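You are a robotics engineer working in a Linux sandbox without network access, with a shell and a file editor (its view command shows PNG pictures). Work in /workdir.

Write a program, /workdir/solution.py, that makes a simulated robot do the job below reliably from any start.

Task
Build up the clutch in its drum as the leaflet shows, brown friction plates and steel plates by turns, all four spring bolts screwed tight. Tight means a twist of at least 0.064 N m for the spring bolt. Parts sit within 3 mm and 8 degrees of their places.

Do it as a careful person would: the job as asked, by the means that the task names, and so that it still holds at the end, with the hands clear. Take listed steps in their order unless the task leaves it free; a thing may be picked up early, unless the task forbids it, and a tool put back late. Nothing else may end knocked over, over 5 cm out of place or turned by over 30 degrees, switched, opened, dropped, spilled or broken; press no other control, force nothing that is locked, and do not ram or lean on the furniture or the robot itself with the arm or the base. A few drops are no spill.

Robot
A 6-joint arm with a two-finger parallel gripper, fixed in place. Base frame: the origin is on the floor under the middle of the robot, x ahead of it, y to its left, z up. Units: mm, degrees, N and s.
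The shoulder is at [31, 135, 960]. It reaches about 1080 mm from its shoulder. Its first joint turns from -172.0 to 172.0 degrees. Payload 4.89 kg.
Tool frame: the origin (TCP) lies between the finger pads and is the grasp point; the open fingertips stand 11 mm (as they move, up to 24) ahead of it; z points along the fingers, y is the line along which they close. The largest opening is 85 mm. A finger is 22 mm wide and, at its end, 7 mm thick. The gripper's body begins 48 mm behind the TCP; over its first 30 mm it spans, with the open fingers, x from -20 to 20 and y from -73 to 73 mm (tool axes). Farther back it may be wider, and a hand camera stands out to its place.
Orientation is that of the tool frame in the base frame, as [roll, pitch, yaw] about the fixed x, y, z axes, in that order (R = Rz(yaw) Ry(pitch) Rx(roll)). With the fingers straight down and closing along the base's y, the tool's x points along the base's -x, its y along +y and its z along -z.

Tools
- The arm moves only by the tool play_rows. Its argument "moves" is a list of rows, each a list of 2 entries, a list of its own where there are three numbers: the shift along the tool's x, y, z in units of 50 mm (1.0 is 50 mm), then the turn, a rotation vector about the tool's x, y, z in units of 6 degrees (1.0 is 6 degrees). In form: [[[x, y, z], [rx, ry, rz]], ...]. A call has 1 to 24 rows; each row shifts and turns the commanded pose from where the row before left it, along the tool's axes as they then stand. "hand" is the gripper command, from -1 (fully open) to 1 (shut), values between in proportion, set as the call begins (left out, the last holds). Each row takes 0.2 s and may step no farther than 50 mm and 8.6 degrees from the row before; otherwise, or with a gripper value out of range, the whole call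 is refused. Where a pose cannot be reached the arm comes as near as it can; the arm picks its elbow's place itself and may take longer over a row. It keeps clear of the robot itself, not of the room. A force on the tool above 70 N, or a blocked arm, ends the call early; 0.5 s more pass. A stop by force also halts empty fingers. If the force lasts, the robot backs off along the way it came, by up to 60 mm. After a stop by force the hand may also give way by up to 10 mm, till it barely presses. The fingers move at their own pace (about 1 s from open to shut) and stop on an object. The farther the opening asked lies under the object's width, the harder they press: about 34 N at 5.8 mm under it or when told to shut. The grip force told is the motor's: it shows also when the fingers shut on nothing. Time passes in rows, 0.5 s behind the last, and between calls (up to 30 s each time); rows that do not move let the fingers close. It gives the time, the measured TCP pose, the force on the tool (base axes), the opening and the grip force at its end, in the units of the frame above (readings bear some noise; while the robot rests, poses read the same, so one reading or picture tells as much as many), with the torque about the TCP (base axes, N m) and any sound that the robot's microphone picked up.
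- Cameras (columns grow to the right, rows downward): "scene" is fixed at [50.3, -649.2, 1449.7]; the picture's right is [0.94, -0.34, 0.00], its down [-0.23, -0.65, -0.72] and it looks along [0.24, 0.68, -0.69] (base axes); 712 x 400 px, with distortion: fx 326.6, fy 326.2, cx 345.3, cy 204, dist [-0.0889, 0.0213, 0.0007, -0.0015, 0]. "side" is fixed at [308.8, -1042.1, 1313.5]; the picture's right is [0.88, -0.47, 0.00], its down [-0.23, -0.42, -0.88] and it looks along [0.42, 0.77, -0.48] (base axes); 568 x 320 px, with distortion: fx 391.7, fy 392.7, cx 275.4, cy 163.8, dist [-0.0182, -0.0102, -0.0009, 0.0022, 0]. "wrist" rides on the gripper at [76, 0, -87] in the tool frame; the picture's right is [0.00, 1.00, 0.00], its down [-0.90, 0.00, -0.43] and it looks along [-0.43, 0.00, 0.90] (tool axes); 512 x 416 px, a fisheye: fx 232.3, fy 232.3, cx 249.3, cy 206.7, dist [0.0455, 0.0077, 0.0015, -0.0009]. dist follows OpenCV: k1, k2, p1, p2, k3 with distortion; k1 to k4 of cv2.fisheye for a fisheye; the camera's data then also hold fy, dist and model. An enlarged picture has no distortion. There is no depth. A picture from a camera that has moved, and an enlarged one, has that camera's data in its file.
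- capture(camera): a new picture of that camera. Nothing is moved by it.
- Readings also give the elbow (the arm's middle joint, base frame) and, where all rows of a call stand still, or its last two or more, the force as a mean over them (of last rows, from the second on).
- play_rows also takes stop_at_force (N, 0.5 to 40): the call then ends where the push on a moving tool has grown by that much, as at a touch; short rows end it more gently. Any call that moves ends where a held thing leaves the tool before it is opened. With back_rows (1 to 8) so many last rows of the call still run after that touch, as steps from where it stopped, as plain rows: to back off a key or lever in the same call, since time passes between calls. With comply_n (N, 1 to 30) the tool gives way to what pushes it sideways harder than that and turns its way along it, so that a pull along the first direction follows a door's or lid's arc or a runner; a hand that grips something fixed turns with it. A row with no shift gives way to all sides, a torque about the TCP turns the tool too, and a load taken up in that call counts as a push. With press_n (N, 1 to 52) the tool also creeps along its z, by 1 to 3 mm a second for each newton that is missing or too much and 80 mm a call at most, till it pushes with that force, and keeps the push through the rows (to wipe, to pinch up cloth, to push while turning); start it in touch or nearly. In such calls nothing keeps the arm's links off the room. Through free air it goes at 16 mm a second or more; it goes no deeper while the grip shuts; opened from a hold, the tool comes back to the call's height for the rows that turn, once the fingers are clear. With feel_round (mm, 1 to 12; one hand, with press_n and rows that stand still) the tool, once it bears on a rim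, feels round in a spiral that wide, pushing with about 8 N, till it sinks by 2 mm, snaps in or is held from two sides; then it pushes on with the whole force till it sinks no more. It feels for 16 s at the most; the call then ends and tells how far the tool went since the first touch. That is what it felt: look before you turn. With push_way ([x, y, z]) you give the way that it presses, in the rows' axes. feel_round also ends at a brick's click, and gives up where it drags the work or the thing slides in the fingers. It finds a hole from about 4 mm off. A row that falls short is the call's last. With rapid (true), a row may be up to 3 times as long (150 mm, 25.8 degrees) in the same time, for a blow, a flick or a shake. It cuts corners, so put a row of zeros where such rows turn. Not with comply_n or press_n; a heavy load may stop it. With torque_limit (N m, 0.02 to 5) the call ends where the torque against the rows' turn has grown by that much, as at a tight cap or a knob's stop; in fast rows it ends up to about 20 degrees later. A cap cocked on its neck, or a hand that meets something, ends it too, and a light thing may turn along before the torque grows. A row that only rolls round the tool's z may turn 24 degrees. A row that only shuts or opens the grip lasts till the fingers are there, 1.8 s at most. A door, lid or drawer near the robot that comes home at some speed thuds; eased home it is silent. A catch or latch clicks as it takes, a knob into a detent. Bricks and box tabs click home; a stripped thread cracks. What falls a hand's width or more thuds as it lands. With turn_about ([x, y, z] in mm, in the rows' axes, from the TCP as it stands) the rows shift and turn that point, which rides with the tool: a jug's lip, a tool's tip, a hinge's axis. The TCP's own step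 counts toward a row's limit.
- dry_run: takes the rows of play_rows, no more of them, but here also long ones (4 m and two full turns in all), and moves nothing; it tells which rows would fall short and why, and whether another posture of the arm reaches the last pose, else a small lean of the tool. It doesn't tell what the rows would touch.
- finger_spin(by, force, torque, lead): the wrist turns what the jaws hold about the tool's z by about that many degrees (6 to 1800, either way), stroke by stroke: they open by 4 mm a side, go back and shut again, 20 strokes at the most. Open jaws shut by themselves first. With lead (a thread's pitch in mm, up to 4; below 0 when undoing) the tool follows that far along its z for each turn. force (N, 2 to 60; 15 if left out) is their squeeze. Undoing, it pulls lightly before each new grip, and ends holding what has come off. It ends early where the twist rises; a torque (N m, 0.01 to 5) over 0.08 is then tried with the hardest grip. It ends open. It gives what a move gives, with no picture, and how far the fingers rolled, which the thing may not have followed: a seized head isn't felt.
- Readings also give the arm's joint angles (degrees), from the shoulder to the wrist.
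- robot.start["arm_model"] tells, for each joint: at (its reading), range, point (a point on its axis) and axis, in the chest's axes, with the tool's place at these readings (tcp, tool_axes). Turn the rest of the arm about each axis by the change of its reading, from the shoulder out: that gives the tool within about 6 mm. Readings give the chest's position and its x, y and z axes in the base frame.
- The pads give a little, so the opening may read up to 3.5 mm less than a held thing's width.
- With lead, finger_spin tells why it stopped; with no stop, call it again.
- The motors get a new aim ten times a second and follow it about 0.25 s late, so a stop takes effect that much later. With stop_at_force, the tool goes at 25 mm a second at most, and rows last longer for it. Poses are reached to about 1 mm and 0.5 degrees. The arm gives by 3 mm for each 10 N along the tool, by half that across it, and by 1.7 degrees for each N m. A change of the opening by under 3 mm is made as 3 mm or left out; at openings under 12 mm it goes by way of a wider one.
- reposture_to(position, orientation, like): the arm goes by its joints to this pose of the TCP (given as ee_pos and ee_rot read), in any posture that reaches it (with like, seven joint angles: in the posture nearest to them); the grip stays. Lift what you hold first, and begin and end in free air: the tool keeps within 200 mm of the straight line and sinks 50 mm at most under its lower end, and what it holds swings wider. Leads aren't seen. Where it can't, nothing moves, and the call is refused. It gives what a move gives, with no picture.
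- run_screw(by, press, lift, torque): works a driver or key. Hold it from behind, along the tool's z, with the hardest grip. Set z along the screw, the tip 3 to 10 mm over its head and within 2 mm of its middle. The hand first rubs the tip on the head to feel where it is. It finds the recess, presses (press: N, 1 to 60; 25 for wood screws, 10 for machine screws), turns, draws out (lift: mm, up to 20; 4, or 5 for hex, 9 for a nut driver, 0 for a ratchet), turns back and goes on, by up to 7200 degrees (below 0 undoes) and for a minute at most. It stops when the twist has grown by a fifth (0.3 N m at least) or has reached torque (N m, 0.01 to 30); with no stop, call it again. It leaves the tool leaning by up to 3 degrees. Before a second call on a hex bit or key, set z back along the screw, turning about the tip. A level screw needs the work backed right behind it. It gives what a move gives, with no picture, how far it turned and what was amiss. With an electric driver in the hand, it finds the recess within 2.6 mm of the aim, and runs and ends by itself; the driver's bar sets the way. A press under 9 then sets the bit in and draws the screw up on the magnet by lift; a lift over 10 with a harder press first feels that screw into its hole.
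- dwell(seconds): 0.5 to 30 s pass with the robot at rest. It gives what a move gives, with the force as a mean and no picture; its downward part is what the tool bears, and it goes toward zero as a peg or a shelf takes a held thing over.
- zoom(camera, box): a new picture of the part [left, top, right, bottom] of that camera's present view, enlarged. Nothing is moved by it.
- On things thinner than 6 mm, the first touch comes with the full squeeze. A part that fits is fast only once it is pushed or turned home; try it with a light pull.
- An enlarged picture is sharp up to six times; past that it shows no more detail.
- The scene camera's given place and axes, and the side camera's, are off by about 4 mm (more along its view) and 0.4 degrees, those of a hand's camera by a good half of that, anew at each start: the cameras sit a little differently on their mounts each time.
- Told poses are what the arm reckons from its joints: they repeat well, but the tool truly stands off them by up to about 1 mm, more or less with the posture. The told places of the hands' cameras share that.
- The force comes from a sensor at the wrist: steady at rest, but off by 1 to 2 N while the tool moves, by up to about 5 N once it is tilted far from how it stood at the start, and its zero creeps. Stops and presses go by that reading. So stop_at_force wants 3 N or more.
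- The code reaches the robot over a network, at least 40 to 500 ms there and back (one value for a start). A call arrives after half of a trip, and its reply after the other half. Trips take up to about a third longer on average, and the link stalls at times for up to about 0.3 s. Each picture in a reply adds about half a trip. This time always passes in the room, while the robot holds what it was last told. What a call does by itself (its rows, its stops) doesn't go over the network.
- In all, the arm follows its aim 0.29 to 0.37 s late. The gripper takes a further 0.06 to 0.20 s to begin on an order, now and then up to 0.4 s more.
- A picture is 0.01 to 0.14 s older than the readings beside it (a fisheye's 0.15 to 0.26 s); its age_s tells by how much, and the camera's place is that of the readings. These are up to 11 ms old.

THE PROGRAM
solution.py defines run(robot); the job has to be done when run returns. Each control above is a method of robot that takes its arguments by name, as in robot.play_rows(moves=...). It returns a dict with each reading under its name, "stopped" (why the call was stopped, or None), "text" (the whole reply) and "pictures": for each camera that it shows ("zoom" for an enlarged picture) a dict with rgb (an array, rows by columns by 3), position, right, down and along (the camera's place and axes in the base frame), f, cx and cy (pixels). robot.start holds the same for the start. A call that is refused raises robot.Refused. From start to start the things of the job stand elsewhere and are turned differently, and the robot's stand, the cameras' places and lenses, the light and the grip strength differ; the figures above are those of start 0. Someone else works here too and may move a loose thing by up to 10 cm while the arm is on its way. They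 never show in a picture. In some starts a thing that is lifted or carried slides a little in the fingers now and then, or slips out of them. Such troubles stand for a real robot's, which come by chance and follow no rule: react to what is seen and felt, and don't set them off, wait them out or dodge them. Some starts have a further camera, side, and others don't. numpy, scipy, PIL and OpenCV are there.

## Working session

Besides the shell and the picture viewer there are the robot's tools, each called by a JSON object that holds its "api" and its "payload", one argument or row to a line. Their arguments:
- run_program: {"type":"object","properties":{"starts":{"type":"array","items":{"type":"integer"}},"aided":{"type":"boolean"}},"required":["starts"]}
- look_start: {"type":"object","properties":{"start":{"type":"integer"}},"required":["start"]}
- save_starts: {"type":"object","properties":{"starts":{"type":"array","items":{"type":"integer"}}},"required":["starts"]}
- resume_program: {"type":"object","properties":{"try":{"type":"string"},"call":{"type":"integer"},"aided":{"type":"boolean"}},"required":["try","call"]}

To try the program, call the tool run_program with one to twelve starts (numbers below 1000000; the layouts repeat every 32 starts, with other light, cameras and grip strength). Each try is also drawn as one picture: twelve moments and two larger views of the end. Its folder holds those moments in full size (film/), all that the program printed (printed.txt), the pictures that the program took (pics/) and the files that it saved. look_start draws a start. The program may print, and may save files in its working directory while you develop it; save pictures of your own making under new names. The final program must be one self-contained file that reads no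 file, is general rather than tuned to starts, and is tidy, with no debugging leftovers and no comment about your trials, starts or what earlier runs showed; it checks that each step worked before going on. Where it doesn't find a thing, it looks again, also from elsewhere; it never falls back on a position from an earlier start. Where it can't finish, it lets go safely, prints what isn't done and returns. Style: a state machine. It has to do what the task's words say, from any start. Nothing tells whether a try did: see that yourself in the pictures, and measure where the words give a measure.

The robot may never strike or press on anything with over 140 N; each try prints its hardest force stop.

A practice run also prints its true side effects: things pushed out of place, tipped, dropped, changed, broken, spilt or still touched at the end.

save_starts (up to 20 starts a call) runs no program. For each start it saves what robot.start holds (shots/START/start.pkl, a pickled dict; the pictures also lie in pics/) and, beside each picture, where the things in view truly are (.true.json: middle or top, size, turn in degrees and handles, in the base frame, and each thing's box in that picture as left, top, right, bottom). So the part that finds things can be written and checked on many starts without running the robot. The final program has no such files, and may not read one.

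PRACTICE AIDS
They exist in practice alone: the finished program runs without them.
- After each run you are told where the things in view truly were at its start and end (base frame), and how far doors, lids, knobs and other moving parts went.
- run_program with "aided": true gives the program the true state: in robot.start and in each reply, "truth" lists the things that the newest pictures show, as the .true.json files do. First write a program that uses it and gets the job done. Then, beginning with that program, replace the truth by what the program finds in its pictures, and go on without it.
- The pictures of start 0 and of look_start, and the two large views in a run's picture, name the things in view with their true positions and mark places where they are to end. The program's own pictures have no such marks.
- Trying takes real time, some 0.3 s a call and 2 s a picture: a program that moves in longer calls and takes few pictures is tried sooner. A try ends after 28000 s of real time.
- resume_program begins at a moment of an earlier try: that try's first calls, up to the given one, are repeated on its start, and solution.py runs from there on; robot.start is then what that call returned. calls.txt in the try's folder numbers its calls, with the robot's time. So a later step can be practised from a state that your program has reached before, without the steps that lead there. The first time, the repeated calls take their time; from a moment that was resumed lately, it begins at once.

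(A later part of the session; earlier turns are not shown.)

```bash
cd /workdir; cat src/a_geometry* src/b_shapes* src/c_arm*
```

```text
"""Builds up a multi-plate clutch in its drum.

Order of the leaflet: thrust washer, hub, four friction plates and three steel
plates by turns, pressure plate, four springs, four spring bolts.

Every part is found by fitting a model of its edges to pictures of the wrist
camera, is measured again in the hand, and is checked where it was put.
Lengths are in mm and angles in degrees.
"""
import contextlib
import functools
import itertools

import cv2
import numpy as np
from scipy.spatial import ConvexHull
from scipy.spatial.transform import Rotation

UP = np.array([0.0, 0.0, 1.0])


# ---------------------------------------------------------------- geometry

def unit(v):
    return v / np.maximum(np.linalg.norm(v, axis=-1, keepdims=True), 1e-9)


def turn(vector):
    """Rotation matrix of a rotation vector."""
    return cv2.Rodrigues(np.radians(np.asarray(vector, float)))[0]


def turn_vector(matrix):
    return Rotation.from_matrix(matrix).as_rotvec(degrees=True)


def about_z(angle):
    return turn([0, 0, angle])


def heading(angle):
    return about_z(angle)[:, 0]


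def bearing(v):
    return float(np.degrees(np.arctan2(v[1], v[0])))


def wrap(angle, period=360.0):
    return (angle + period / 2) % period - period / 2


def between(a, b):
    return float(np.degrees(np.arctan2(np.linalg.norm(np.cross(a, b)), a @ b)))


def swing(a, b):
    """The least rotation that takes direction a to direction b."""
    axis = np.cross(a, b)
    if np.linalg.norm(axis) < 1e-9:
        axis = np.cross(a, [1.0, 0.1, 0.0])
    return turn(unit(axis) * between(a, b))


def apart(a, b):
    """Distance as seen from above."""
    return float(np.hypot(a[0] - b[0], a[1] - b[1]))


def at_height(p, z):
    return np.array([p[0], p[1], z], float)


def grid(half, step):
    """Level shifts that fill a square."""
    steps = np.arange(-int(half / step), int(half / step) + 1) * step
    return np.stack([*np.meshgrid(steps, steps), np.zeros((len(steps),) * 2)], -1)


class Pose:
    """A place and an orientation."""

    def __init__(self, p=(0, 0, 0), R=None):
        self.p = np.array(p, float)
        self.R = np.eye(3) if R is None else np.array(R, float)

    def __matmul__(self, other):
        return Pose(self(other.p), self.R @ other.R)

    def __call__(self, points):
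        return np.asarray(points, float) @ self.R.T + self.p

    @property
    def inv(self):
        return Pose(-self.p @ self.R, self.R.T)

    @property
    def axis(self):
        return self.R[:, 2]

    @property
    def tilt(self):
        return between(self.axis, UP)

    @property
    def yaw(self):
        return bearing((swing(self.axis, UP) @ self.R)[:, 0])

    def shifted(self, by):
        return Pose(self.p + by, self.R)

    def raised(self, by):
        return self.shifted(UP * by)

    def varied(self, x):
        """Shifted by x[:3] and turned by x[3:], both in its own axes."""
        return self @ Pose(x[:3], turn(x[3:]))


def level(p, yaw=0.0):
    return Pose(p, about_z(yaw))


# ------------------------------------------------------- shapes of the parts
# An edge point is a row: place (3), direction (3), shade.  Shade 1 says that
# the face on the left of the direction is the darker one, 0 says nothing.

def arc(r, z, count, start=0.0, end=360.0, centre=(0, 0), shade=0):
    a = np.radians(start + (end - start) * (np.arange(count) + 0.5) / count)
    c, s, one = np.cos(a), np.sin(a), np.ones(count)
    return np.c_[centre[0] + r * c, centre[1] + r * s, z * one, -s, c, 0 * one, shade * one]


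def line(a, b, count, shade=0):
    a, b = np.array(a, float), np.array(b, float)
    t = (np.arange(count)[:, None] + 1.0) / (count + 1)
    return np.c_[a + (b - a) * t, np.tile([*unit(b - a), shade], (count, 1))]


def chain(corners, count, closed=False):
    corners = list(corners) + ([corners[0]] if closed else [])
    return np.vstack([line(a, b, count) for a, b in zip(corners, corners[1:])])


def band(inner, outer, z):
    """The outline of a ring, which has the ring on its left."""
    return np.vstack([arc(outer, z, 60), arc(inner, z, 50) * [1, 1, 1, -1, -1, -1, 1]])


def placed(edges, pose):
    return np.c_[pose(edges[:, :3]), edges[:, 3:6] @ pose.R.T, edges[:, 6]]


def around(count, edges, first=0.0):
    edges = np.vstack(edges)
    return np.vstack([placed(edges, level((0, 0, 0), first + 360 * i / count)) for i in range(count)])


def quad(r1, w1, r2, w2, z):
    return np.array([[r1, -w1, z], [r2, -w2, z], [r2, w2, z], [r1, w1, z]], float)


def square(half, z):
    return quad(-half, half, half, half, z)


def box(x, y, z):
    return np.array(list(itertools.product(x, y, z)), float)


def cylinder(r, z0, z1, centre=(0, 0), sides=20):
    return np.vstack([arc(r, z, sides, centre=centre)[:, :3] for z in (z0, z1)])


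def copies(count, corners, first=0.0):
    return [np.vstack(corners) @ about_z(first + 360 * i / count).T for i in range(count)]


def ring(inner, outer, z0, z1):
    sector = [arc(inner / np.cos(np.radians(15)), z, 2, -15, 45)[:, :3] for z in (z0, z1)]
    return copies(12, sector + [arc(outer, z, 3, -7.5, 37.5)[:, :3] for z in (z0, z1)])


class Shape:
    """A thing's edges, the convex lumps that make it up, and its round shafts.

    The origin is the middle of its underside.  `period` is the turn after
    which it looks the same, and `tilts` are the angles at which it comes to
    rest.  `outline` bounds a flat face that is easy to spot, by its edges or,
    if there is one, by its `tint` (weights of red, green and blue).
    """

    def __init__(self, name, edges, lumps, period=360.0, outline=None, tint=None, shafts=(), tilts=(0,)):
        self.name, self.period, self.shafts, self.tilts = name, period, shafts, tilts
        self.outline, self.tint = outline, tint
        self.edges = np.vstack(edges) if edges else np.zeros((0, 7))
        self.lumps = list(lumps)
        self.planes = [np.unique(ConvexHull(lump).equations.round(5), axis=0) for lump in self.lumps]
        self.corners = np.vstack(self.lumps)
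        self.height = self.corners[:, 2].max()
        self.middle = UP * (self.height + self.corners[:, 2].min()) / 2
        self.radius = np.linalg.norm(self.corners - self.middle, axis=1).max()

    def skin(self):
        """Points all over the surface, about 2 mm apart."""
        points = []
        for lump in self.lumps:
            for a, b, c in lump[ConvexHull(lump).simplices]:
                u, v = (np.linspace(0, 1, int(np.linalg.norm(p - a) / 2) + 2) for p in (b, c))
                u, v = (w.ravel() for w in np.meshgrid(u, v))
                points.append((a + np.outer(u, b - a) + np.outer(v, c - a))[u + v <= 1.001])
        points = np.vstack(points)
        return points[np.unique((points / 1.5).round(), axis=0, return_index=True)[1]]

    def hides(self, points, eye):
        """Which points (own axes) this thing hides from the eye."""
        hidden = np.zeros(len(points), bool)
        sight = unit(eye - points)
        if not (np.linalg.norm(np.cross(points - self.middle, sight), axis=1) < self.radius).any():
            return hidden
        for planes in self.planes:
            rate = sight @ planes[:, :3].T
            reach = -(points @ planes[:, :3].T + planes[:, 3] + 0.2) / np.where(abs(rate) < 1e-9, 1e-9, rate)
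            enter = np.where(rate < 0, reach, 0).max(1)
            hidden |= enter < np.where(rate >= 0, reach, np.inf).min(1)
        return hidden

    def gap(self, points):
        """About how near the points (own axes) come to this thing; below 0 they are inside."""
        least = 6.0
        for lump, planes in zip(self.lumps, self.planes):
            near = points[((points > lump.min(0) - least) & (points < lump.max(0) + least)).all(1)]
            if len(near):
                least = min(least, (near @ planes[:, :3].T + planes[:, 3]).max(1).min())
        return least

    def seen_from(self, eye):
        """The edge points, shaft outlines included, that show from the eye (own axes)."""
        edges = [self.edges]
        for r, z0, z1, centre, count in self.shafts:
            edges += shaft_sides(r, z0, z1, centre, count, eye)[0]
        edges = np.vstack(edges)
        return edges[~self.hides(edges[:, :3], eye)]


def shaft_sides(r, z0, z1, centre, count, eye):
    """The two lines that bound a shaft, the eye's bearing, and their angle from it."""
    to_eye = eye[:2] - np.array(centre)
    spread = np.degrees(np.arccos(min(1.0, r / max(np.hypot(*to_eye), 1e-6))))
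    feet = [r * heading(bearing(to_eye) + side * spread) + [*centre, 0] for side in (-1, 1)]
    sides = [line(feet[0] + UP * z0, feet[0] + UP * z1, count), line(feet[1] + UP * z1, feet[1] + UP * z0, count)]
    return sides, bearing(to_eye), spread


class Sleeve(Shape):
    """A round thing that is known by the outline of its colour alone."""

    def __init__(self, name, lumps, outer, bore, ends, **more):
        super().__init__(name, [], lumps, 1, **more)
        self.outer, self.bore, self.ends = outer, bore, ends

    def seen_from(self, eye):
        parts = []
        for r, shade in [(self.outer, 1), (self.bore, -1)][:2 if self.bore else 1]:
            sides, facing, spread = shaft_sides(r, *self.ends, (0, 0), int(self.height / 3), eye)
            rims = []
            for z, outward in zip(self.ends, (-shade, shade)):
                rim = arc(r, z, int(20 + r))
                front = abs(wrap(np.degrees(np.arctan2(rim[:, 1], rim[:, 0])) - facing)) < spread
                rims.append(rim[front != ((eye[2] - z) * outward > 0)])
            edges = np.vstack(rims + (sides if spread > 25 else []))
            edges[:, 6] = -shade * np.sign((np.cross(edges[:, :3] - self.middle, edges[:, 3:6]) * (eye - edges[:, :3])).sum(1))
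            parts.append(edges)
        return np.vstack(parts)


BOARD_TOP, RAIL_TOP = 9.0, 17.0
DRUM_FLOOR, DRUM_TOP, SHAFT_TOP = 40.0, 73.1, 62.0
HUB_FLANGE, HUB_WALL_TOP, POST_TOP = 4.0, 22.9, 51.0
POST_CIRCLE, POST_RADIUS, KNOB_RADIUS, KNOB_TOP = 26.0, 5.9, 10.4, 21.0
POSTS = [POST_CIRCLE * heading(45 + 90 * i) for i in range(4)]
SPRING_RADIUS, SPRING_LENGTH = 9.5, 22.0
SHANK, FLANGE_TOP, BOLT_LENGTH, FLANGE_RADIUS, HEAD_WIDTH = 12.0, 14.5, 24.0, 10.5, 12.0


def drum_shape():
    top = quad(59.2, 6.0, 64.2, 7.55, DRUM_TOP)
    neck, foot = (quad(57.25, 8.56, 63.45, 10.3, z) for z in (DRUM_TOP - 3, DRUM_FLOOR))
    finger = [chain(top[[2, 3, 0, 1]], 2), line(neck[3], neck[0], 2), line(foot[3], foot[0], 2)]
    finger += [line(a, b, 2) for a, b in zip(neck, foot)]
    finger += [line((64.2, 7.55 * s, DRUM_TOP), (64.8, 0, DRUM_TOP), 1) for s in (-1, 1)]
    shaft = [square(3.6, SHAFT_TOP), square(6, SHAFT_TOP - 3.6), square(6, DRUM_FLOOR)]
    edges = [around(12, finger, 15), chain(shaft[0], 2, True), chain(shaft[1], 3, True)]
    lumps = copies(12, [top, neck, foot], 15) + [np.vstack(shaft), cylinder(63.5, 32, DRUM_FLOOR, sides=36)]
    lumps += [cylinder(77, 8, 32, sides=36)] + copies(4, [cylinder(5.5, 8, 12, (70, 70), 6)])
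    return Shape('drum', edges, lumps, 90, chain(square(81, 7.5), 30, True), (-1, 0, 1))


def hub_shape():
    top = quad(39.4, 3.7, 42.1, 3.7, HUB_WALL_TOP)
    neck, foot = (quad(38.9, 6.2, 42.9, 7.4, z) for z in (HUB_WALL_TOP - 3, HUB_FLANGE))
    spline = [chain(top, 1), line(neck[1], foot[1], 1), line(neck[2], foot[2], 1), arc(39.4, HUB_WALL_TOP, 1, 10, 20)]
    edges = [arc(55, HUB_FLANGE, 48), arc(34.7, HUB_WALL_TOP, 36), arc(12.5, 16, 12), around(12, spline, 15),
             chain(square(6.25, 16), 3, True)]
    edges += [arc(3.1, POST_TOP - 1.1, 8, centre=post) for post in POSTS]
    lumps = copies(12, [top, neck, foot], 15) + ring(34.7, 39.4, HUB_FLANGE, HUB_WALL_TOP)
    lumps += [cylinder(POST_RADIUS, HUB_FLANGE, POST_TOP - 1.3, post, 10) for post in POSTS]
    lumps += [cylinder(55, 0, HUB_FLANGE, sides=36)]
    shafts = [(POST_RADIUS, 28, POST_TOP, post[:2], 4) for post in POSTS]
    return Shape('hub', edges, lumps, 90, arc(55, HUB_FLANGE, 120), shafts=shafts)


def friction_shape(z=3.5):
    pad = [arc(54.3, z, 2, 1.5, 13.5, shade=1), arc(45.3, z, 2, 1.5, 13.5, shade=-1)]
    groove = [line((45.3, 0.65 * s, z), (54.3, 0.65 * s, z), 1, s) for s in (-1, 1)]
    tab = chain(quad(56, 5.9, 63.6, 5.9, z - 1), 2)
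    lumps = ring(45, 55, 0, z) + copies(12, [box((55, 63.6), (-5.9, 5.9), (1, z - 1))])
    return Shape('friction plate', [around(24, pad + groove), around(12, [tab])], lumps, 30, band(45.3, 54.3, z), (1.5, -1.5, 0))


def steel_shape(z=2.0):
    tooth = quad(40.4, 3.5, 44.3, 3.5, z)
    sector = [arc(55, z, 5, 0, 30), arc(44.45, z, 3, 7, 23), line(tooth[0], tooth[3], 3),
              line(tooth[0], tooth[1], 2), line(tooth[3], tooth[2], 2)]
    lumps = ring(44.45, 55, 0, z) + copies(12, [box((40.4, 45), (-3.5, 3.5), (0, z))])
    return Shape('steel plate', [around(12, sector)], lumps, 30, arc(55, z, 120))


def pressure_shape(z=4.0):
    edges = [arc(55, z, 60), arc(8.5, KNOB_TOP, 16, shade=1), arc(4.95, KNOB_TOP, 12, shade=-1)]
    edges += [arc(6.5, z, 16, centre=post) for post in POSTS]
    lumps = [cylinder(KNOB_RADIUS, z, KNOB_TOP), cylinder(55, 0, z, sides=36)]
    return Shape('pressure plate', edges, lumps, 90, arc(55, z, 120), shafts=[(KNOB_RADIUS, z, KNOB_TOP, (0, 0), 4)])


def bolt_shape():
    top, neck, foot = (arc(width / 3 ** 0.5, z, 6)[:, :3]
                       for width, z in ((10.8, BOLT_LENGTH), (HEAD_WIDTH, BOLT_LENGTH - 0.7), (HEAD_WIDTH, FLANGE_TOP)))
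    edges = [arc(FLANGE_RADIUS, FLANGE_TOP, 32), chain((top + neck) / 2, 3, True), chain(foot, 2, True), arc(2.7, 0.2, 8)]
    edges += [line(a, b, 2) for a, b in zip(neck, foot)] + [arc(FLANGE_RADIUS, SHANK, 24)]
    lumps = [cylinder(3, 0, SHANK, sides=10), cylinder(FLANGE_RADIUS + 0.15, SHANK, FLANGE_TOP), np.vstack([top, neck, foot])]
    return Shape('bolt', edges, lumps, 60, shafts=[(3, 0, SHANK, (0, 0), 6)], tilts=(0, 58, 114))


def kit_shape():
    """The small board, with the washer's bar, four bolt holders and four spring pegs."""
    edges = [chain(square(66, BOARD_TOP), 15, True)]
    lumps = [box((-66, 66), (-66, 66), (0, BOARD_TOP)), box((-49, -41), (24, 66), (BOARD_TOP, RAIL_TOP))]
    for x, y in ((-45, 0), (-45, -45), (0, 45), (0, 0)):
        edges += [chain(square(8.5, 25) + [x, y, 0], 3, True), arc(3.25, 25, 8, centre=(x, y))]
        lumps.append(box((x - 8.5, x + 8.5), (y - 8.5, y + 8.5), (BOARD_TOP, 25)))
    for centre in ((0, -45), (45, 45), (45, 0), (45, -45)):
        edges.append(arc(4.25, 16, 8, centre=centre))
        lumps.append(cylinder(4.25, BOARD_TOP, 16, centre, 8))
    return Shape('kit board', edges, lumps, 360, chain(square(66, BOARD_TOP), 30, True), (1, 0, -1))


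def rack_shape():
    """A large board on whose rails the plates lie."""
    edges, lumps = [chain(square(149, BOARD_TOP), 25, True)], [box((-149, 149), (-149, 149), (0, BOARD_TOP))]
    for x in (-108, -52, 52, 108):
        edges += [line((x + side, -145, RAIL_TOP), (x + side, 145, RAIL_TOP), 16) for side in (-3.5, 3.5)]
        lumps.append(box((x - 3.5, x + 3.5), (-145, 145), (BOARD_TOP, RAIL_TOP)))
    return Shape('rack', edges, lumps, 180, chain(square(149, BOARD_TOP), 50, True), (1, 0, -1))


DRUM, KIT, RACK = drum_shape(), kit_shape(), rack_shape()
BASE = Shape('base plate', [], [box((-81, 81), (-81, 81), (0, 8))])
KEEP_OUT = Shape('room for the leaflet', [], [box((0, 4), (-190, 190), (0, 270))])
POST = Shape('post', [arc(3.1, -1.1, 20, shade=1), arc(POST_RADIUS - 0.1, -0.9, 24)], [cylinder(POST_RADIUS - 0.2, -20, -1.3)])
HUB, BOLT = hub_shape(), bolt_shape()
FRICTION, STEEL, PRESSURE = friction_shape(), steel_shape(), pressure_shape()
WASHER = Sleeve('washer', ring(9, 19, 0, 2), 19, 9, (0.35, 1.65), outline=band(9, 19, 2), tint=(0.5, 0.5, -1))
SPRING = Sleeve('spring', [cylinder(SPRING_RADIUS, 0, SPRING_LENGTH)], 9, 0, (1, 21.1), tilts=(0, 30, 60, 90))
ORDER = [WASHER, HUB] + [FRICTION, STEEL] * 3 + [FRICTION, PRESSURE] + [SPRING] * 4 + [BOLT] * 4

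# ------------------------------------------------------------------ the arm

HAND_DOWN = np.diag([-1.0, 1.0, -1.0])
STILL = [[0, 0, 0], [0, 0, 0]]
FULL_OPENING = 85.0


def tip_lead(opening):
    """How far the fingertips stand ahead of the TCP; they swing on a parallel link."""
    return float(np.sqrt(57.5 ** 2 - (opening / 2 - 5.7) ** 2)) - 33.0


def hand_down(yaw, back=UP):
    """Tool axes with the wrist towards `back`; at yaw 0 the camera is on the robot's side."""
    return swing(UP, back) @ about_z(yaw) @ HAND_DOWN


@functools.lru_cache(None)
def hand_shape(opening):
    """The gripper, in the tool's axes."""
    y, tip = opening / 2, tip_lead(opening)
    pad = box((-11, 11), (y, y + 7), (tip, tip - 38))
    back = np.vstack([box((-9, 9), (y + 5, y + 7), (tip - 3.5,)), box((-9, 9), (y + 5, y + 13), (tip - 7, tip - 38))])
    link = np.vstack([box((-14, 14), (y + 4, y + 10), (tip - 20,)), box((-20, 20), (y + 1, y + 14), (tip - 38,)),
                      box((-20, 20), (y, y + 31), (tip - 47,)), box((-20, 20), (5, min(73, y + 48)), (-85,))])
    body = [box((-20, 20), (-42, 42), (-60, -80)), box((-38, 38), (-42, 42), (-78, -260))]
    return Shape('hand', [], [lump * [1, side, 1] for lump in (pad, back, link) for side in (-1, 1)] + body)


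CAMERA_HOUSING = Shape('camera', [], [box((35, 104), (-26, 26), (-76, -130))])


class Arm:
    """Moves the tool, keeps track of the commanded pose and knows the arm's reach."""

    def __init__(self, robot):
        self.robot = robot
        self.reading = robot.start
        self.aim = self.pose
        model = robot.start['arm_model']
        points = np.array(model['point']) + robot.start['chest position']
        pitch, wrist_axis = np.array(model['axis'][1]), np.array(model['axis'][5])
        tcp = np.array(model['tcp']) + robot.start['chest position']
        span = lambda a, b: np.linalg.norm(np.cross(points[a] - points[b], pitch))
        self.shoulder = at_height(points[0], points[1][2])
        self.side_offset = (tcp - points[0]) @ pitch
        self.stretch = span(3, 1) + span(4, 3)
        self.wrist_link = abs((points[6] - points[5]) @ wrist_axis)
        self.tool_length = (tcp - points[5]) @ self.pose.axis

    @property
    def pose(self):
        return Pose(self.reading['ee_pos'], Rotation.from_euler('xyz', self.reading['ee_rot'], degrees=True).as_matrix())

    @property
    def opening(self):
        return self.reading['opening']

    @property
    def force(self):
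        return np.array(self.reading.get('mean force', self.reading['ft_force']))

    @property
    def lost_load(self):
        return 'left the tool' in (self.reading['stopped'] or '')

    def pinches(self, width):
        return self.reading['grasp_force'] > 5 and -4.5 < self.opening - width < 2.5

    def outward(self, p):
        """Bearing of a place as seen from the arm's first axis."""
        return bearing(p - self.shoulder)

    def posture(self, pose):
        """Reach to spare, the last joint's angle and the two wrist points for a tool pose."""
        wrist = pose.p - self.tool_length * pose.axis
        radius = max(apart(wrist, self.shoulder), self.side_offset + 1)
        pitch = heading(self.outward(wrist) - np.degrees(np.arcsin(self.side_offset / radius)) + 90)
        link = unit(np.cross(pose.axis, pitch))
        forearm_end = wrist - self.wrist_link * link
        spare = self.stretch - np.linalg.norm(forearm_end - self.side_offset * pitch - self.shoulder)
        roll = bearing([-pose.R[:, 0] @ link, pose.R[:, 1] @ link])
        return spare, roll, (wrist, forearm_end, forearm_end - self.side_offset * pitch)

    def reaches(self, pose, spare=4.0):
        left, roll, _ = self.posture(pose)
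        return left >= spare and abs(roll) < 160

    def drawn_in(self, pose, spare=6.0):
        """The pose, brought towards the robot as far as needed to be in reach."""
        for _ in range(8):
            short = spare - self.posture(pose)[0]
            if short <= 0:
                break
            pose = pose.shifted(-(short + 0.2) * heading(self.outward(pose.p)))
        return pose

    def line_to(self, start, goal, step):
        """Poses along a straight way; the hand never rolls through its joint's stop."""
        def split(pose):
            lean = swing(UP, -pose.axis)
            out = self.outward(pose.p)
            return turn_vector(lean), out + wrap(bearing((lean.T @ pose.R @ HAND_DOWN)[:, 0]) - out)
        (lean0, yaw0), (lean1, yaw1) = split(start), split(goal)
        rotation = np.hypot(np.linalg.norm(lean1 - lean0), yaw1 - yaw0)
        count = int(np.ceil(max(np.linalg.norm(goal.p - start.p) / step, rotation / 7.5, 1e-6)))
        return [Pose(start.p + (goal.p - start.p) * t, turn(lean0 + (lean1 - lean0) * t) @ about_z(yaw0 + (yaw1 - yaw0) * t) @ HAND_DOWN)
                for t in np.arange(1, count + 1) / count]

    def move(self, *goals, step=40.0, settle=False, **options):
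        """Goes through the goals in straight lines; returns why it stopped early, if it did.

        Rows are relative, so small errors add up; they are dropped wherever the arm may settle in free air.
        """
        way = [self.aim]
        for goal in goals:
            way += [self.drawn_in(pose, 1.0) for pose in self.line_to(way[-1], goal, step)]
        way += [way[-1]] * 2 * settle
        while len(way) > 1:
            part, way = way[:25], way[min(24, len(way) - 1):]
            steps = [a.inv @ b for a, b in zip(part, part[1:])]
            rows = [[(s.p / 50).round(5).tolist(), (turn_vector(s.R) / 6).round(5).tolist()] for s in steps]
            self.reading = self.robot.play_rows(moves=rows, **options)
            self.aim = part[-1]
            if self.reading['stopped']:
                self.aim = self.nearest_on(part)
                return self.reading['stopped']
        if settle:
            self.aim = self.pose
        return None

    def feel_to(self, goal, back, force):
        """Comes to a goal from the direction `back`, settling once on the way; tells whether it met something."""
        return bool(self.move(goal.shifted(back), step=4, settle=True, stop_at_force=force)
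                    or self.move(goal, goal, step=3, stop_at_force=force))

    def nearest_on(self, way):
        """The pose on a way that the tool got to."""
        now = self.pose
        fine = [pose for a, b in zip(way, way[1:]) for pose in [a] + self.line_to(a, b, 0.25)]
        return min(fine, key=lambda pose: np.linalg.norm(pose.p - now.p) + np.linalg.norm(pose.R - now.R) * 40)

    def rest(self):
        """Lets the arm settle and takes its pose as the commanded one."""
        self.reading = self.robot.play_rows(moves=[STILL] * 2)
        self.aim = self.pose

    def set_hand(self, opening):
        self.reading = self.robot.play_rows(moves=[STILL], hand=float(np.clip(1 - 2 * opening / FULL_OPENING, -1, 1)))
```

```bash
cd /workdir; cat src/d_vision* src/e_bench*
```

```text
# ------------------------------------------------------------------- seeing

def camera_pose(picture):
    axes = Rotation.from_matrix(np.array([picture['right'], picture['down'], picture['along']]).T)
    return Pose(picture['position'], axes.as_matrix())


class Camera:
    """The wrist camera.  `error` is its true pose relative to the told one, `grey` its colour cast."""

    def __init__(self, arm):
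        self.arm = arm
        picture = arm.robot.start['pictures']['wrist']
        self.lens = {key: picture[key] for key in ('f', 'cx', 'cy', 'dist')}
        self.size = np.array(picture['rgb'].shape[1::-1])
        self.mount = arm.pose.inv @ camera_pose(picture)
        self.error = Pose()
        self.grey = np.ones(3, np.float32)

    def look(self, centre, radius):
        """An enlarged picture that shows a ball round the centre."""
        middle = (self.arm.pose @ self.mount).inv(centre)
        rim = middle + arc(radius, 0, 16)[:, :3] @ swing(UP, unit(middle)).T
        off = np.arctan2(np.hypot(rim[:, 0], rim[:, 1]), rim[:, 2])
        off = off * (1 + sum(k * off ** (2 * i + 2) for i, k in enumerate(self.lens['dist'])))
        pixels = unit(rim[:, :2]) * off[:, None] * self.lens['f'] + [self.lens['cx'], self.lens['cy']]
        low = np.clip(pixels.min(0), 0, self.size - 40)
        high = np.clip(pixels.max(0), low + 30, self.size)
        reply = self.arm.robot.zoom(camera='wrist', box=[int(v) for v in (*low, *high)])
        return View(reply['pictures']['zoom'], self, self.arm.opening, centre)

    def calibrate(self, drum, views):
        """Learns its error and colour cast from views of the empty drum; returns the drum's pose and how well it fits."""
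        spread, points = [8, 8, 8, 2, 3, 3, 3, 0.4, 0.4, 0.4], DRUM.edges[::20, :3]
        singly = [identify(DRUM, drum(DRUM.middle), [view], [drum.R], 6, 10)[0] for view in views]
        pixels = np.array([view.pixels(pose(points)) for view, pose in zip(views, singly)])

        def model(x):
            return drum.varied([*x[:3], 0, 0, x[3]]), self.error.varied(x[4:])

        def residuals(x):
            pose, error = model(x)
            return ([view.pixels(pose(points), view.told @ error) for view in views] - pixels).ravel()
        drum, self.error = model(solve(residuals, np.zeros(len(spread)), spread, 8))
        x, share = adjust(DRUM, [visible_edges(DRUM, drum, view) for view in views], views, model, spread, 1.0)
        drum, self.error = model(x)
        metal = drum(DRUM.skin[DRUM.skin[:, 2] > DRUM_FLOOR - 0.1][::10])
        colours = np.vstack([view.sample(view.image, view.pixels(metal))[view.shows(metal)] for view in views])
        colours = colours[(colours.max(1) < 240) & (colours.min(1) > 50)]
        self.grey = np.median(colours / colours.mean(1, keepdims=True), 0)
        return drum, share


class View:
    """One enlarged picture and the place that it was taken from."""

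    def __init__(self, picture, camera, opening, centre):
        self.camera, self.centre = camera, np.array(centre, float)
        self.told = camera_pose(picture)
        self.tool = self.told @ camera.mount.inv
        self.hand = hand_shape(round(opening))
        self.f, self.middle = picture['f'], np.array([picture['cx'], picture['cy']])
        self.image = cv2.GaussianBlur(picture['rgb'].astype(np.float32), (0, 0), 0.8)
        self.frame = (cv2.blur(self.image.max(2), (9, 9)) > 6).astype(np.uint8)
        self.frame[:6] = self.frame[-6:] = self.frame[:, :6] = self.frame[:, -6:] = 0
        self.clear = self.without([(self.hand, self.tool)], self.frame, 3)
        self.fields = {}

    @property
    def eye(self):
        return self.told @ self.camera.error

    def pixels(self, points, eye=None):
        q = (eye or self.eye).inv(points)
        return self.f * q[..., :2] / np.maximum(q[..., 2:], 8.0) + self.middle

    def on_plane(self, p, z):
        """Where the line of sight through a point meets a level plane."""
        sight = p - self.eye.p
        return p + sight * (z - p[2]) / min(sight[2], -1.0)

    def grain(self, p):
        """Size of a pixel at a place."""
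        return max(self.eye.inv(p)[2], 8.0) / self.f

    def without(self, things, mask, margin):
        """The mask with the pixels taken out that these things cover."""
        mask = mask.copy()
        for shape, pose in things:
            for lump in shape.lumps:
                outline = cv2.convexHull(self.pixels(pose(lump)).round().astype(np.int32))
                cv2.fillConvexPoly(mask, outline, 0)
        return cv2.erode(mask, np.ones((2 * margin + 1,) * 2, np.uint8))

    @staticmethod
    def sample(image, pixels, smooth=True):
        pixels = np.asarray(pixels, np.float32)
        flat = pixels.reshape(-1, pixels.shape[-2], 2)
        values = cv2.remap(image, flat, None, cv2.INTER_LINEAR if smooth else cv2.INTER_NEAREST)
        return values.reshape(pixels.shape[:-1] + image.shape[2:])

    def shows(self, points):
        """Which points are in the picture and not behind the hand."""
        points = np.atleast_2d(points)
        pixels = self.pixels(points)
        shown = self.sample(self.clear, pixels, False) > 0
        close = ~shown & (self.sample(self.frame, pixels, False) > 0) & (self.tool.inv(points)[:, 2] < 45)
        if close.any():
            shown[close] = ~self.hand.hides(self.tool.inv(points[close]), self.tool.inv(self.eye.p))
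        return shown

    def laid_on(self, places, image, mask):
        """An image and its mask as they fall on a grid of places."""
        pixels = self.pixels(places)
        blur = 0.45 * apart(places[0, 0], places[0, 1]) / self.grain(self.centre)
        image = cv2.GaussianBlur(image, (0, 0), blur) if blur > 0.6 else image
        return self.sample(image, pixels), self.sample(mask, pixels, False)

    def blue(self):
        """Bright where the springs' colour is, with the gaps between their coils filled."""
        image = self.image / self.camera.grey
        blue = 2.5 * np.minimum(cv2.GaussianBlur(image[..., 2] - image[..., 1], (0, 0), 0.7), 42)
        size = 2 * int(1.4 / self.grain(self.centre)) + 3
        return cv2.morphologyEx(blue, cv2.MORPH_CLOSE, cv2.getStructuringElement(cv2.MORPH_ELLIPSE, (size, size)))

    def bronze(self):
        """Bright where the washer's colour is, in light and shade alike."""
        red, _, blue = np.moveaxis(self.image / self.camera.grey, 2, 0)
        return cv2.GaussianBlur(260 * (red - blue) / (red + blue + 16), (0, 0), 0.7)

    def image_for(self, shape):
        return self.blue if shape is SPRING else self.bronze if shape is WASHER else self.image

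    def agreement(self, shape, places, directions, blur):
        """How well edges of the picture run along the given ones, from -1 to 1 for each."""
        key = (isinstance(shape, Sleeve) and shape, round(max(1.0, blur / self.grain(self.centre))))
        if key not in self.fields:
            self.fields[key] = edge_field(self.image_for(shape), self.frame, key[1])
        pixels = self.pixels(places)
        along = unit(self.pixels(places[:1] + directions) - pixels[:1])
        field = self.sample(self.fields[key], pixels)
        return -field[..., 0] * (along[..., 0] ** 2 - along[..., 1] ** 2) - field[..., 1] * 2 * along[..., 0] * along[..., 1]

    def match(self, shape, edges, reach, eye=None):
        """For each edge point the picture's edge within reach: pixel, normal, found."""
        pixels = self.pixels(edges[:, :3], eye)
        along = unit(self.pixels(edges[:, :3] + 0.2 * edges[:, 3:6], eye) - pixels)
        normal = np.c_[along[:, 1], -along[:, 0]]
        offsets = np.arange(-reach - 1, reach + 1.01, 0.5)
        track = pixels[:, None] + normal[:, None] * offsets[:, None]
        before, middle, after = (np.atleast_3d(self.sample(self.image_for(shape), track + k * along[:, None]))
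                                 for k in (-1.5, 0, 1.5))
        profile = (before + middle + after) / 3
        change = profile[:, 2:] - profile[:, :-2]
        slope = np.linalg.norm(change, axis=2)
        lengthwise = np.linalg.norm(after - before, axis=2)[:, 2:-2] / 3
        inner = slope[:, 1:-1]
        peaks = (inner >= slope[:, :-2]) & (inner >= slope[:, 2:]) & (inner > 4) & (lengthwise < 0.6 * inner)
        peaks &= edges[:, 6:] * change[:, 1:-1].sum(2) <= 0
        merit = peaks * np.sqrt(inner) * np.exp(-(offsets[2:-2] / reach) ** 2)
        rows, best = np.arange(len(edges)), merit.argmax(1)
        a, b, c = (slope[rows, best + k] for k in range(3))
        offset = offsets[best + 2] + 0.25 * (a - c) / np.minimum(a - 2 * b + c, -1e-6)
        return pixels + normal * offset[:, None], normal, merit.max(1) > 0


def edge_field(image, mask, blur):
    """Edge direction (as a doubled angle) times a strength that levels off at 1."""
    image = cv2.GaussianBlur(image, (0, 0), blur)
    gx, gy = (np.atleast_3d(cv2.Sobel(image, -1, *order, scale=np.hypot(blur, 1) / 8)) for order in ((1, 0), (0, 1)))
    xx, yy, xy = (gx * gx).sum(2), (gy * gy).sum(2), (gx * gy).sum(2)
    half = 40 if image.ndim == 3 else 100
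    return np.dstack([xx - yy, 2 * xy]) * (mask / (xx + yy + half))[..., None].astype(np.float32)


def tint_field(image, mask, tint):
    """The direction in which a tint grows, times a strength that levels off at 1."""
    amount = cv2.GaussianBlur(np.log(image + 10) @ np.float32(tint), (0, 0), 1.0)
    slope = np.dstack([cv2.Sobel(amount, -1, *order, scale=1 / 8) for order in ((1, 0), (0, 1))])
    return slope * (mask / np.sqrt((slope ** 2).sum(2) + 0.04 ** 2))[..., None].astype(np.float32)


def visible_edges(shape, pose, view, others=()):
    """A thing's edge points (own axes) that nothing hides; a spring's don't show against another spring either."""
    edges = shape.seen_from(pose.inv(view.eye.p))
    points = pose(edges[:, :3])
    shown = view.shows(points)
    for other, place in others:
        beyond = (points - view.eye.p) * (shape is other is SPRING)
        shown &= ~other.hides(place.inv(points + beyond), place.inv(view.eye.p))
    return edges[shown]


def solve(residuals, x, spread, scale):
    """One robust Gauss-Newton step; x is expected to lie within `spread` of zero."""
    r = residuals(x)
    slopes = np.stack([(residuals(x + 1e-3 * e) - r) / 1e-3 for e in np.eye(len(x))], 1)
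    prior, step = 1 / np.square(spread), np.zeros(len(x))
    for _ in range(6):
        weights = 1 / (1 + ((r + slopes @ step) / scale) ** 2) ** 2
        step = -np.linalg.solve(slopes.T @ (slopes * weights[:, None]) + np.diag(prior), slopes.T @ (weights * r) + prior * x)
    return x + step


def adjust(shape, edges, views, model, spread, slack):
    """Finds the numbers with which `model` lays the edges on the pictures.

    The model turns them into the thing's pose and the camera's error.  Returns
    the numbers and the share of the edge points that were found.
    """
    x = np.zeros(len(spread))
    seen = [(view, e, view.grain(model(x)[0](shape.middle))) for view, e in zip(views, edges) if len(e)]
    fine = 0.5 if isinstance(shape, Sleeve) else 0.25
    for length in [*np.geomspace(max(slack, 0.5), 0.5, 3 + int(slack > 1.5) + 2 * int(slack > 3)), 0.5]:
        pose, error = model(x)
        reaches = [max(2.0, max(length, 2 * fine) / grain) for _, _, grain in seen]
        matches = [view.match(shape, placed(e, pose), reach, view.told @ error) for (view, e, _), reach in zip(seen, reaches)]

        def residuals(x):
            pose, error = model(x)
            return np.concatenate([((view.pixels(pose(e[:, :3]), view.told @ error) - pixels) * normal).sum(1)[found] / max(1, fine / grain)
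                                   for (view, e, grain), (pixels, normal, found) in zip(seen, matches)])
        x = solve(residuals, x, spread, max(0.7, np.mean(reaches) / 3))
    return x, float((abs(residuals(x)) < 1.0).sum() / sum(len(e) for e in edges))


def fit(shape, guess, views, spread, slack=2.0, others=(), axes=None):
    """Fits a thing's pose; returns it with the share of its visible edges that were found.

    `spread` tells how far it may be shifted and turned from the guess, in its own axes or the given ones.
    """
    edges = [visible_edges(shape, guess, view, others) for view in views]
    if sum(len(e) for e in edges) < max(12, 0.1 * len(shape.edges)):
        return guess, 0.0
    middle = Pose(guess(shape.middle), guess.R if axes is None else axes)
    from_middle = middle.inv @ guess

    def model(x):
        return middle.varied(x) @ from_middle, views[0].camera.error
    x, share = adjust(shape, edges, views, model, spread, slack)
    return model(x)[0], share


def search(shape, turns, places, views, blur, others=()):
    """For each orientation the place of the thing's middle that suits the pictures best; the best pose first."""
    centre, found = places.mean(0), []
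    for R in turns:
        pose = Pose(centre - R @ shape.middle, R)
        scores, count = np.zeros(len(places)), 10
        for view in views:
            edges = placed(visible_edges(shape, pose, view, others), pose)
            if len(edges):
                scores += view.agreement(shape, edges[:, :3] + (places - centre)[:, None], edges[:, 3:6], blur).sum(1)
                count += len(edges)
        found.append((scores.max() / count, pose.shifted(places[scores.argmax()] - centre)))
    return sorted(found, key=lambda item: -item[0])


def sightings(shape, views, centre, half, yaws, count):
    """Where a thing's outline shows best, with its underside on the level of the centre: (score, pose)."""
    outline, lift = shape.outline, UP * shape.outline[0, 2]
    radius = np.linalg.norm(outline[:, :2], axis=1).max()
    grain = float(np.clip(radius / 28, 1.2, 3.0))
    places = centre + lift + grid(half + radius, grain)
    field, cover = 0, 0
    for view in views:
        image, clear = view.laid_on(places, view.image, view.clear)
        clear = cv2.erode(clear, np.ones((5, 5), np.uint8))
        field = field + (tint_field(image, clear, shape.tint) if shape.tint else edge_field(image, clear, 1.0))
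        cover = cover + clear
    field = field / np.maximum(cover, 1)[..., None].astype(np.float32)
    size, scores = int(radius / grain) + 2, []
    for yaw in yaws:
        edges = placed(outline, level((0, 0, 0), yaw))
        columns, rows = (edges[:, :2] / grain + size).round().astype(int).T
        x, y = edges[:, 3], edges[:, 4]
        weights = np.c_[-y, x] if shape.tint else np.c_[y * y - x * x, -2 * x * y]
        kernel = np.zeros((2 * size + 1, 2 * size + 1, 2), np.float32)
        np.add.at(kernel, (rows, columns), weights / len(edges))
        scores.append(sum(cv2.filter2D(field[..., i], -1, kernel[..., i], borderType=cv2.BORDER_CONSTANT) for i in (0, 1)))
    score, turned, found = np.max(scores, 0), np.argmax(scores, 0), []
    while len(found) < count and score.max() > 0.15:
        row, column = np.unravel_index(score.argmax(), score.shape)
        found.append((float(score.max()), level(places[row, column] - lift, yaws[turned[row, column]])))
        cv2.circle(score, (int(column), int(row)), int(0.3 * radius / grain), 0, -1)
    return found


def resting_turns(shape):
    """The orientations in which a thing is looked for."""
    spins = np.arange(0, shape.period, min(15.0, 220 / shape.radius)) if shape.period > 1 else [0]
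    turns = []
    for tilt in shape.tilts:
        if tilt == 0:
            turns += [about_z(spin) for spin in spins]
        else:
            turns += [about_z(way) @ turn([0, tilt, 0]) @ about_z(spin) for way in range(0, 360, 20) for spin in spins[::2]]
    return turns


def best_fit(shape, turns, places, views, step, spread, others=(), axes=None):
    """Searches and fits; a fit that rests on a small part of the thing's edges counts for less."""
    fits = []
    for _, pose in search(shape, turns, places, views, 0.6 * step, others)[:3]:
        pose, share = fit(shape, pose, views, spread, 1.5 * step, others, axes)
        seen = max(len(visible_edges(shape, pose, view, others)) / len(shape.seen_from(pose.inv(view.eye.p))) for view in views)
        fits.append((pose, share * min(1.0, seen / 0.4)))
    return max(fits, key=lambda found: found[1])


def identify(shape, spot, views, turns, wide, deep, others=()):
    """The best fit of a thing whose middle is `wide` across and `deep` along the first view's sight of a spot."""
    step = float(np.clip(wide / 3, 1.0, 2.0))
    heights = spot[2] + grid(deep, 2.5 * step)[0, :, 0]
    places = np.vstack([views[0].on_plane(spot, z) + grid(wide, step).reshape(-1, 3) for z in heights])
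    spread = [4, 4, 6, 15, 15, 15] if shape.radius < 17 else [4, 4, 6, 5, 5, 5]
    return best_fit(shape, turns, places, views, step, spread, others)

# ---------------------------------------------------------------- the bench

FOUND = {DRUM: 0.55, KIT: 0.45, RACK: 0.45, HUB: 0.5, PRESSURE: 0.58, FRICTION: 0.45, STEEL: 0.55,
         WASHER: 0.42, SPRING: 0.55, BOLT: 0.5}
SMALL = (WASHER, SPRING, BOLT)


class Thing:
    def __init__(self, shape, pose):
        self.shape, self.pose = shape, pose

    def __iter__(self):
        return iter((self.shape, self.pose))

    @property
    def middle(self):
        return self.pose(self.shape.middle)

    @property
    def heights(self):
        return self.pose(self.shape.corners)[:, 2]


def blobs(mask, places, least, most):
    """Middles of the patches of a mask whose area lies in a range, the largest first."""
    count, _, stats, middles = cv2.connectedComponentsWithStats(mask)
    areas = stats[:, cv2.CC_STAT_AREA] * apart(places[0, 0], places[0, 1]) ** 2
    return [places[int(middles[i, 1]), int(middles[i, 0])] for i in np.argsort(-areas) if i and least < areas[i] < most]


def morphed(image, kind, size):
    return cv2.morphologyEx(image, kind, np.ones((size, size), np.uint8))


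class Bench:
    """What is known of the things on the bench, and how they are found in pictures."""

    def __init__(self, drum):
        self.drum = drum
        self.fixed = [drum, Thing(BASE, drum.pose)]
        self.loose, self.fitted = [], []
        self.keep_out = Thing(KEEP_OUT, drum.pose @ Pose((150, 0, 0)))

    @property
    def top(self):
        return self.drum.pose.p[2]

    @property
    def things(self):
        return self.fixed + self.loose + self.fitted

    def near(self, p, distance, but=None):
        return [thing for thing in self.things if thing is not but and apart(thing.middle, p) < distance + thing.shape.radius]

    def known(self, shape):
        return [thing for thing in self.things if thing.shape is shape]

    def missing(self, shape):
        return {KIT: 1, RACK: 2}.get(shape, ORDER.count(shape)) - len(self.known(shape))

    def in_front(self, p, but=None):
        """The things that may hide something at a place."""
        return [thing for thing in self.near(p, 75, but) if thing.shape not in (RACK, BASE)]

    def lying_on(self, part):
        """The loose things that would be lifted along with a flat part."""
        if part.shape in (SPRING, BOLT):
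            return []
        radii = np.hypot(*part.shape.corners[:, :2].T)
        inner = radii.min() if part.shape in (WASHER, FRICTION, STEEL) else 0
        found = []
        for thing in self.loose:
            points = (part.pose.inv @ thing.pose)(thing.shape.skin)
            radius = np.hypot(*points[:, :2].T)
            over = points[(radius > inner + 1) & (radius < radii.max() + 2), 2]
            if thing is not part and len(over) > 5 and over.mean() > part.shape.outline[0, 2] - 0.5:
                found.append(thing)
        return found

    def spots(self, shape, views, centre, half):
        """Rough middles of what may be a thing of this shape, each with the views to judge it by and its turns."""
        if shape.outline is None:
            return [(spot, [view] + [v for v in views if v is not view], resting_turns(shape))
                    for view in views for spot in self.patches(shape, view, centre, half)]
        board = shape in (KIT, RACK)
        yaws = np.arange(0, 90, 200 / shape.radius) if board else [0]
        levels = [0] if board else [RAIL_TOP, 3] + [DRUM_TOP] * (apart(centre, self.drum.middle) < half + 60)
        found = [sighting for z in levels for sighting in sightings(shape, views, at_height(centre, self.top + z), half, yaws, 10)]
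        found.sort(key=lambda sighting: -sighting[0])
        return [(pose(shape.middle), views,
                 [about_z(pose.yaw + yaw) for yaw in range(0, shape.period, 90)] if board else resting_turns(shape))
                for score, pose in found if score > 0.25]

    def patches(self, shape, view, centre, half):
        """Blue patches for springs, patches of bright metal for bolts, that no known part accounts for."""
        places = at_height(centre, self.top + 20) + grid(half, 1.0)
        accounted = [SPRING] if shape is SPRING else [DRUM] + ORDER
        mask = view.without([thing for thing in self.near(centre, 1.5 * half) if thing.shape in accounted], view.clear, 2)
        image, mask = view.laid_on(places, view.image / view.camera.grey, mask)
        if shape is SPRING:
            blue = image[..., 2] - image[..., 1] > 0.22 * (image[..., 2] + 12)
            return blobs(morphed(blue * mask, cv2.MORPH_CLOSE, 5), places, 60, 2000)
        white = image.min(2)
        surround = morphed(morphed(cv2.medianBlur(white, 5), cv2.MORPH_CLOSE, 9), cv2.MORPH_OPEN, 31)
        metal = (white > 1.2 * surround + 8) & (white > 0.8 * image.max(2))
        return blobs(morphed(metal * mask, cv2.MORPH_CLOSE, 7), places, 20, 700)[:8]

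    def taken(self, shape, p):
        """Whether a known thing is where the middle of a thing of this shape would be."""
        if shape in SMALL:
            return any(np.linalg.norm(thing.middle - p) < 13 for thing in self.things if thing.shape in SMALL)
        return any(np.linalg.norm((thing.middle - p) * [1, 1, 0.3]) < 10 for thing in self.things if thing.shape not in SMALL)

    def discover(self, shape, views, centre, half):
        """Adds the things of this shape that the views show and that aren't known yet."""
        found, tried = [], []
        for spot, seen, turns in self.spots(shape, views, centre, half):
            if len(tried) >= 12 or sum(share > FOUND[shape] + 0.2 for share, _ in found) >= self.missing(shape):
                break
            if self.taken(shape, spot) or any(apart(spot, p) < 8 for p in tried + [thing.middle for _, thing in found]):
                continue
            rim = spot + arc(0.7 * shape.radius, 0, 12)[:, :3]
            seen = [view for view in seen if view.shows(rim).mean() > (0.8 if shape in SMALL + (KIT,) else 0.4)]
            if len(seen) < (2 if shape.outline is None else 1):
                continue
            if shape.outline is not None:
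                seen.sort(key=lambda view: view.grain(spot) / view.shows(rim).mean() ** 2)
            tried.append(spot)
            wide, deep = (7, 18) if shape.outline is None else (5, 10)
            pose, share = identify(shape, spot, seen[:3], turns, wide, deep, self.in_front(spot))
            thing = Thing(shape, pose)
            log('identify', spot, thing, share, len(seen))
            if share > FOUND[shape] and thing.heights.min() > self.top - 5:
                found.append((share, thing))
        for _, thing in sorted(found, key=lambda item: -item[0]):
            if self.missing(shape) > 0 and not self.taken(shape, thing.middle):
                (self.fixed if shape in (KIT, RACK) else self.loose).append(thing)
```

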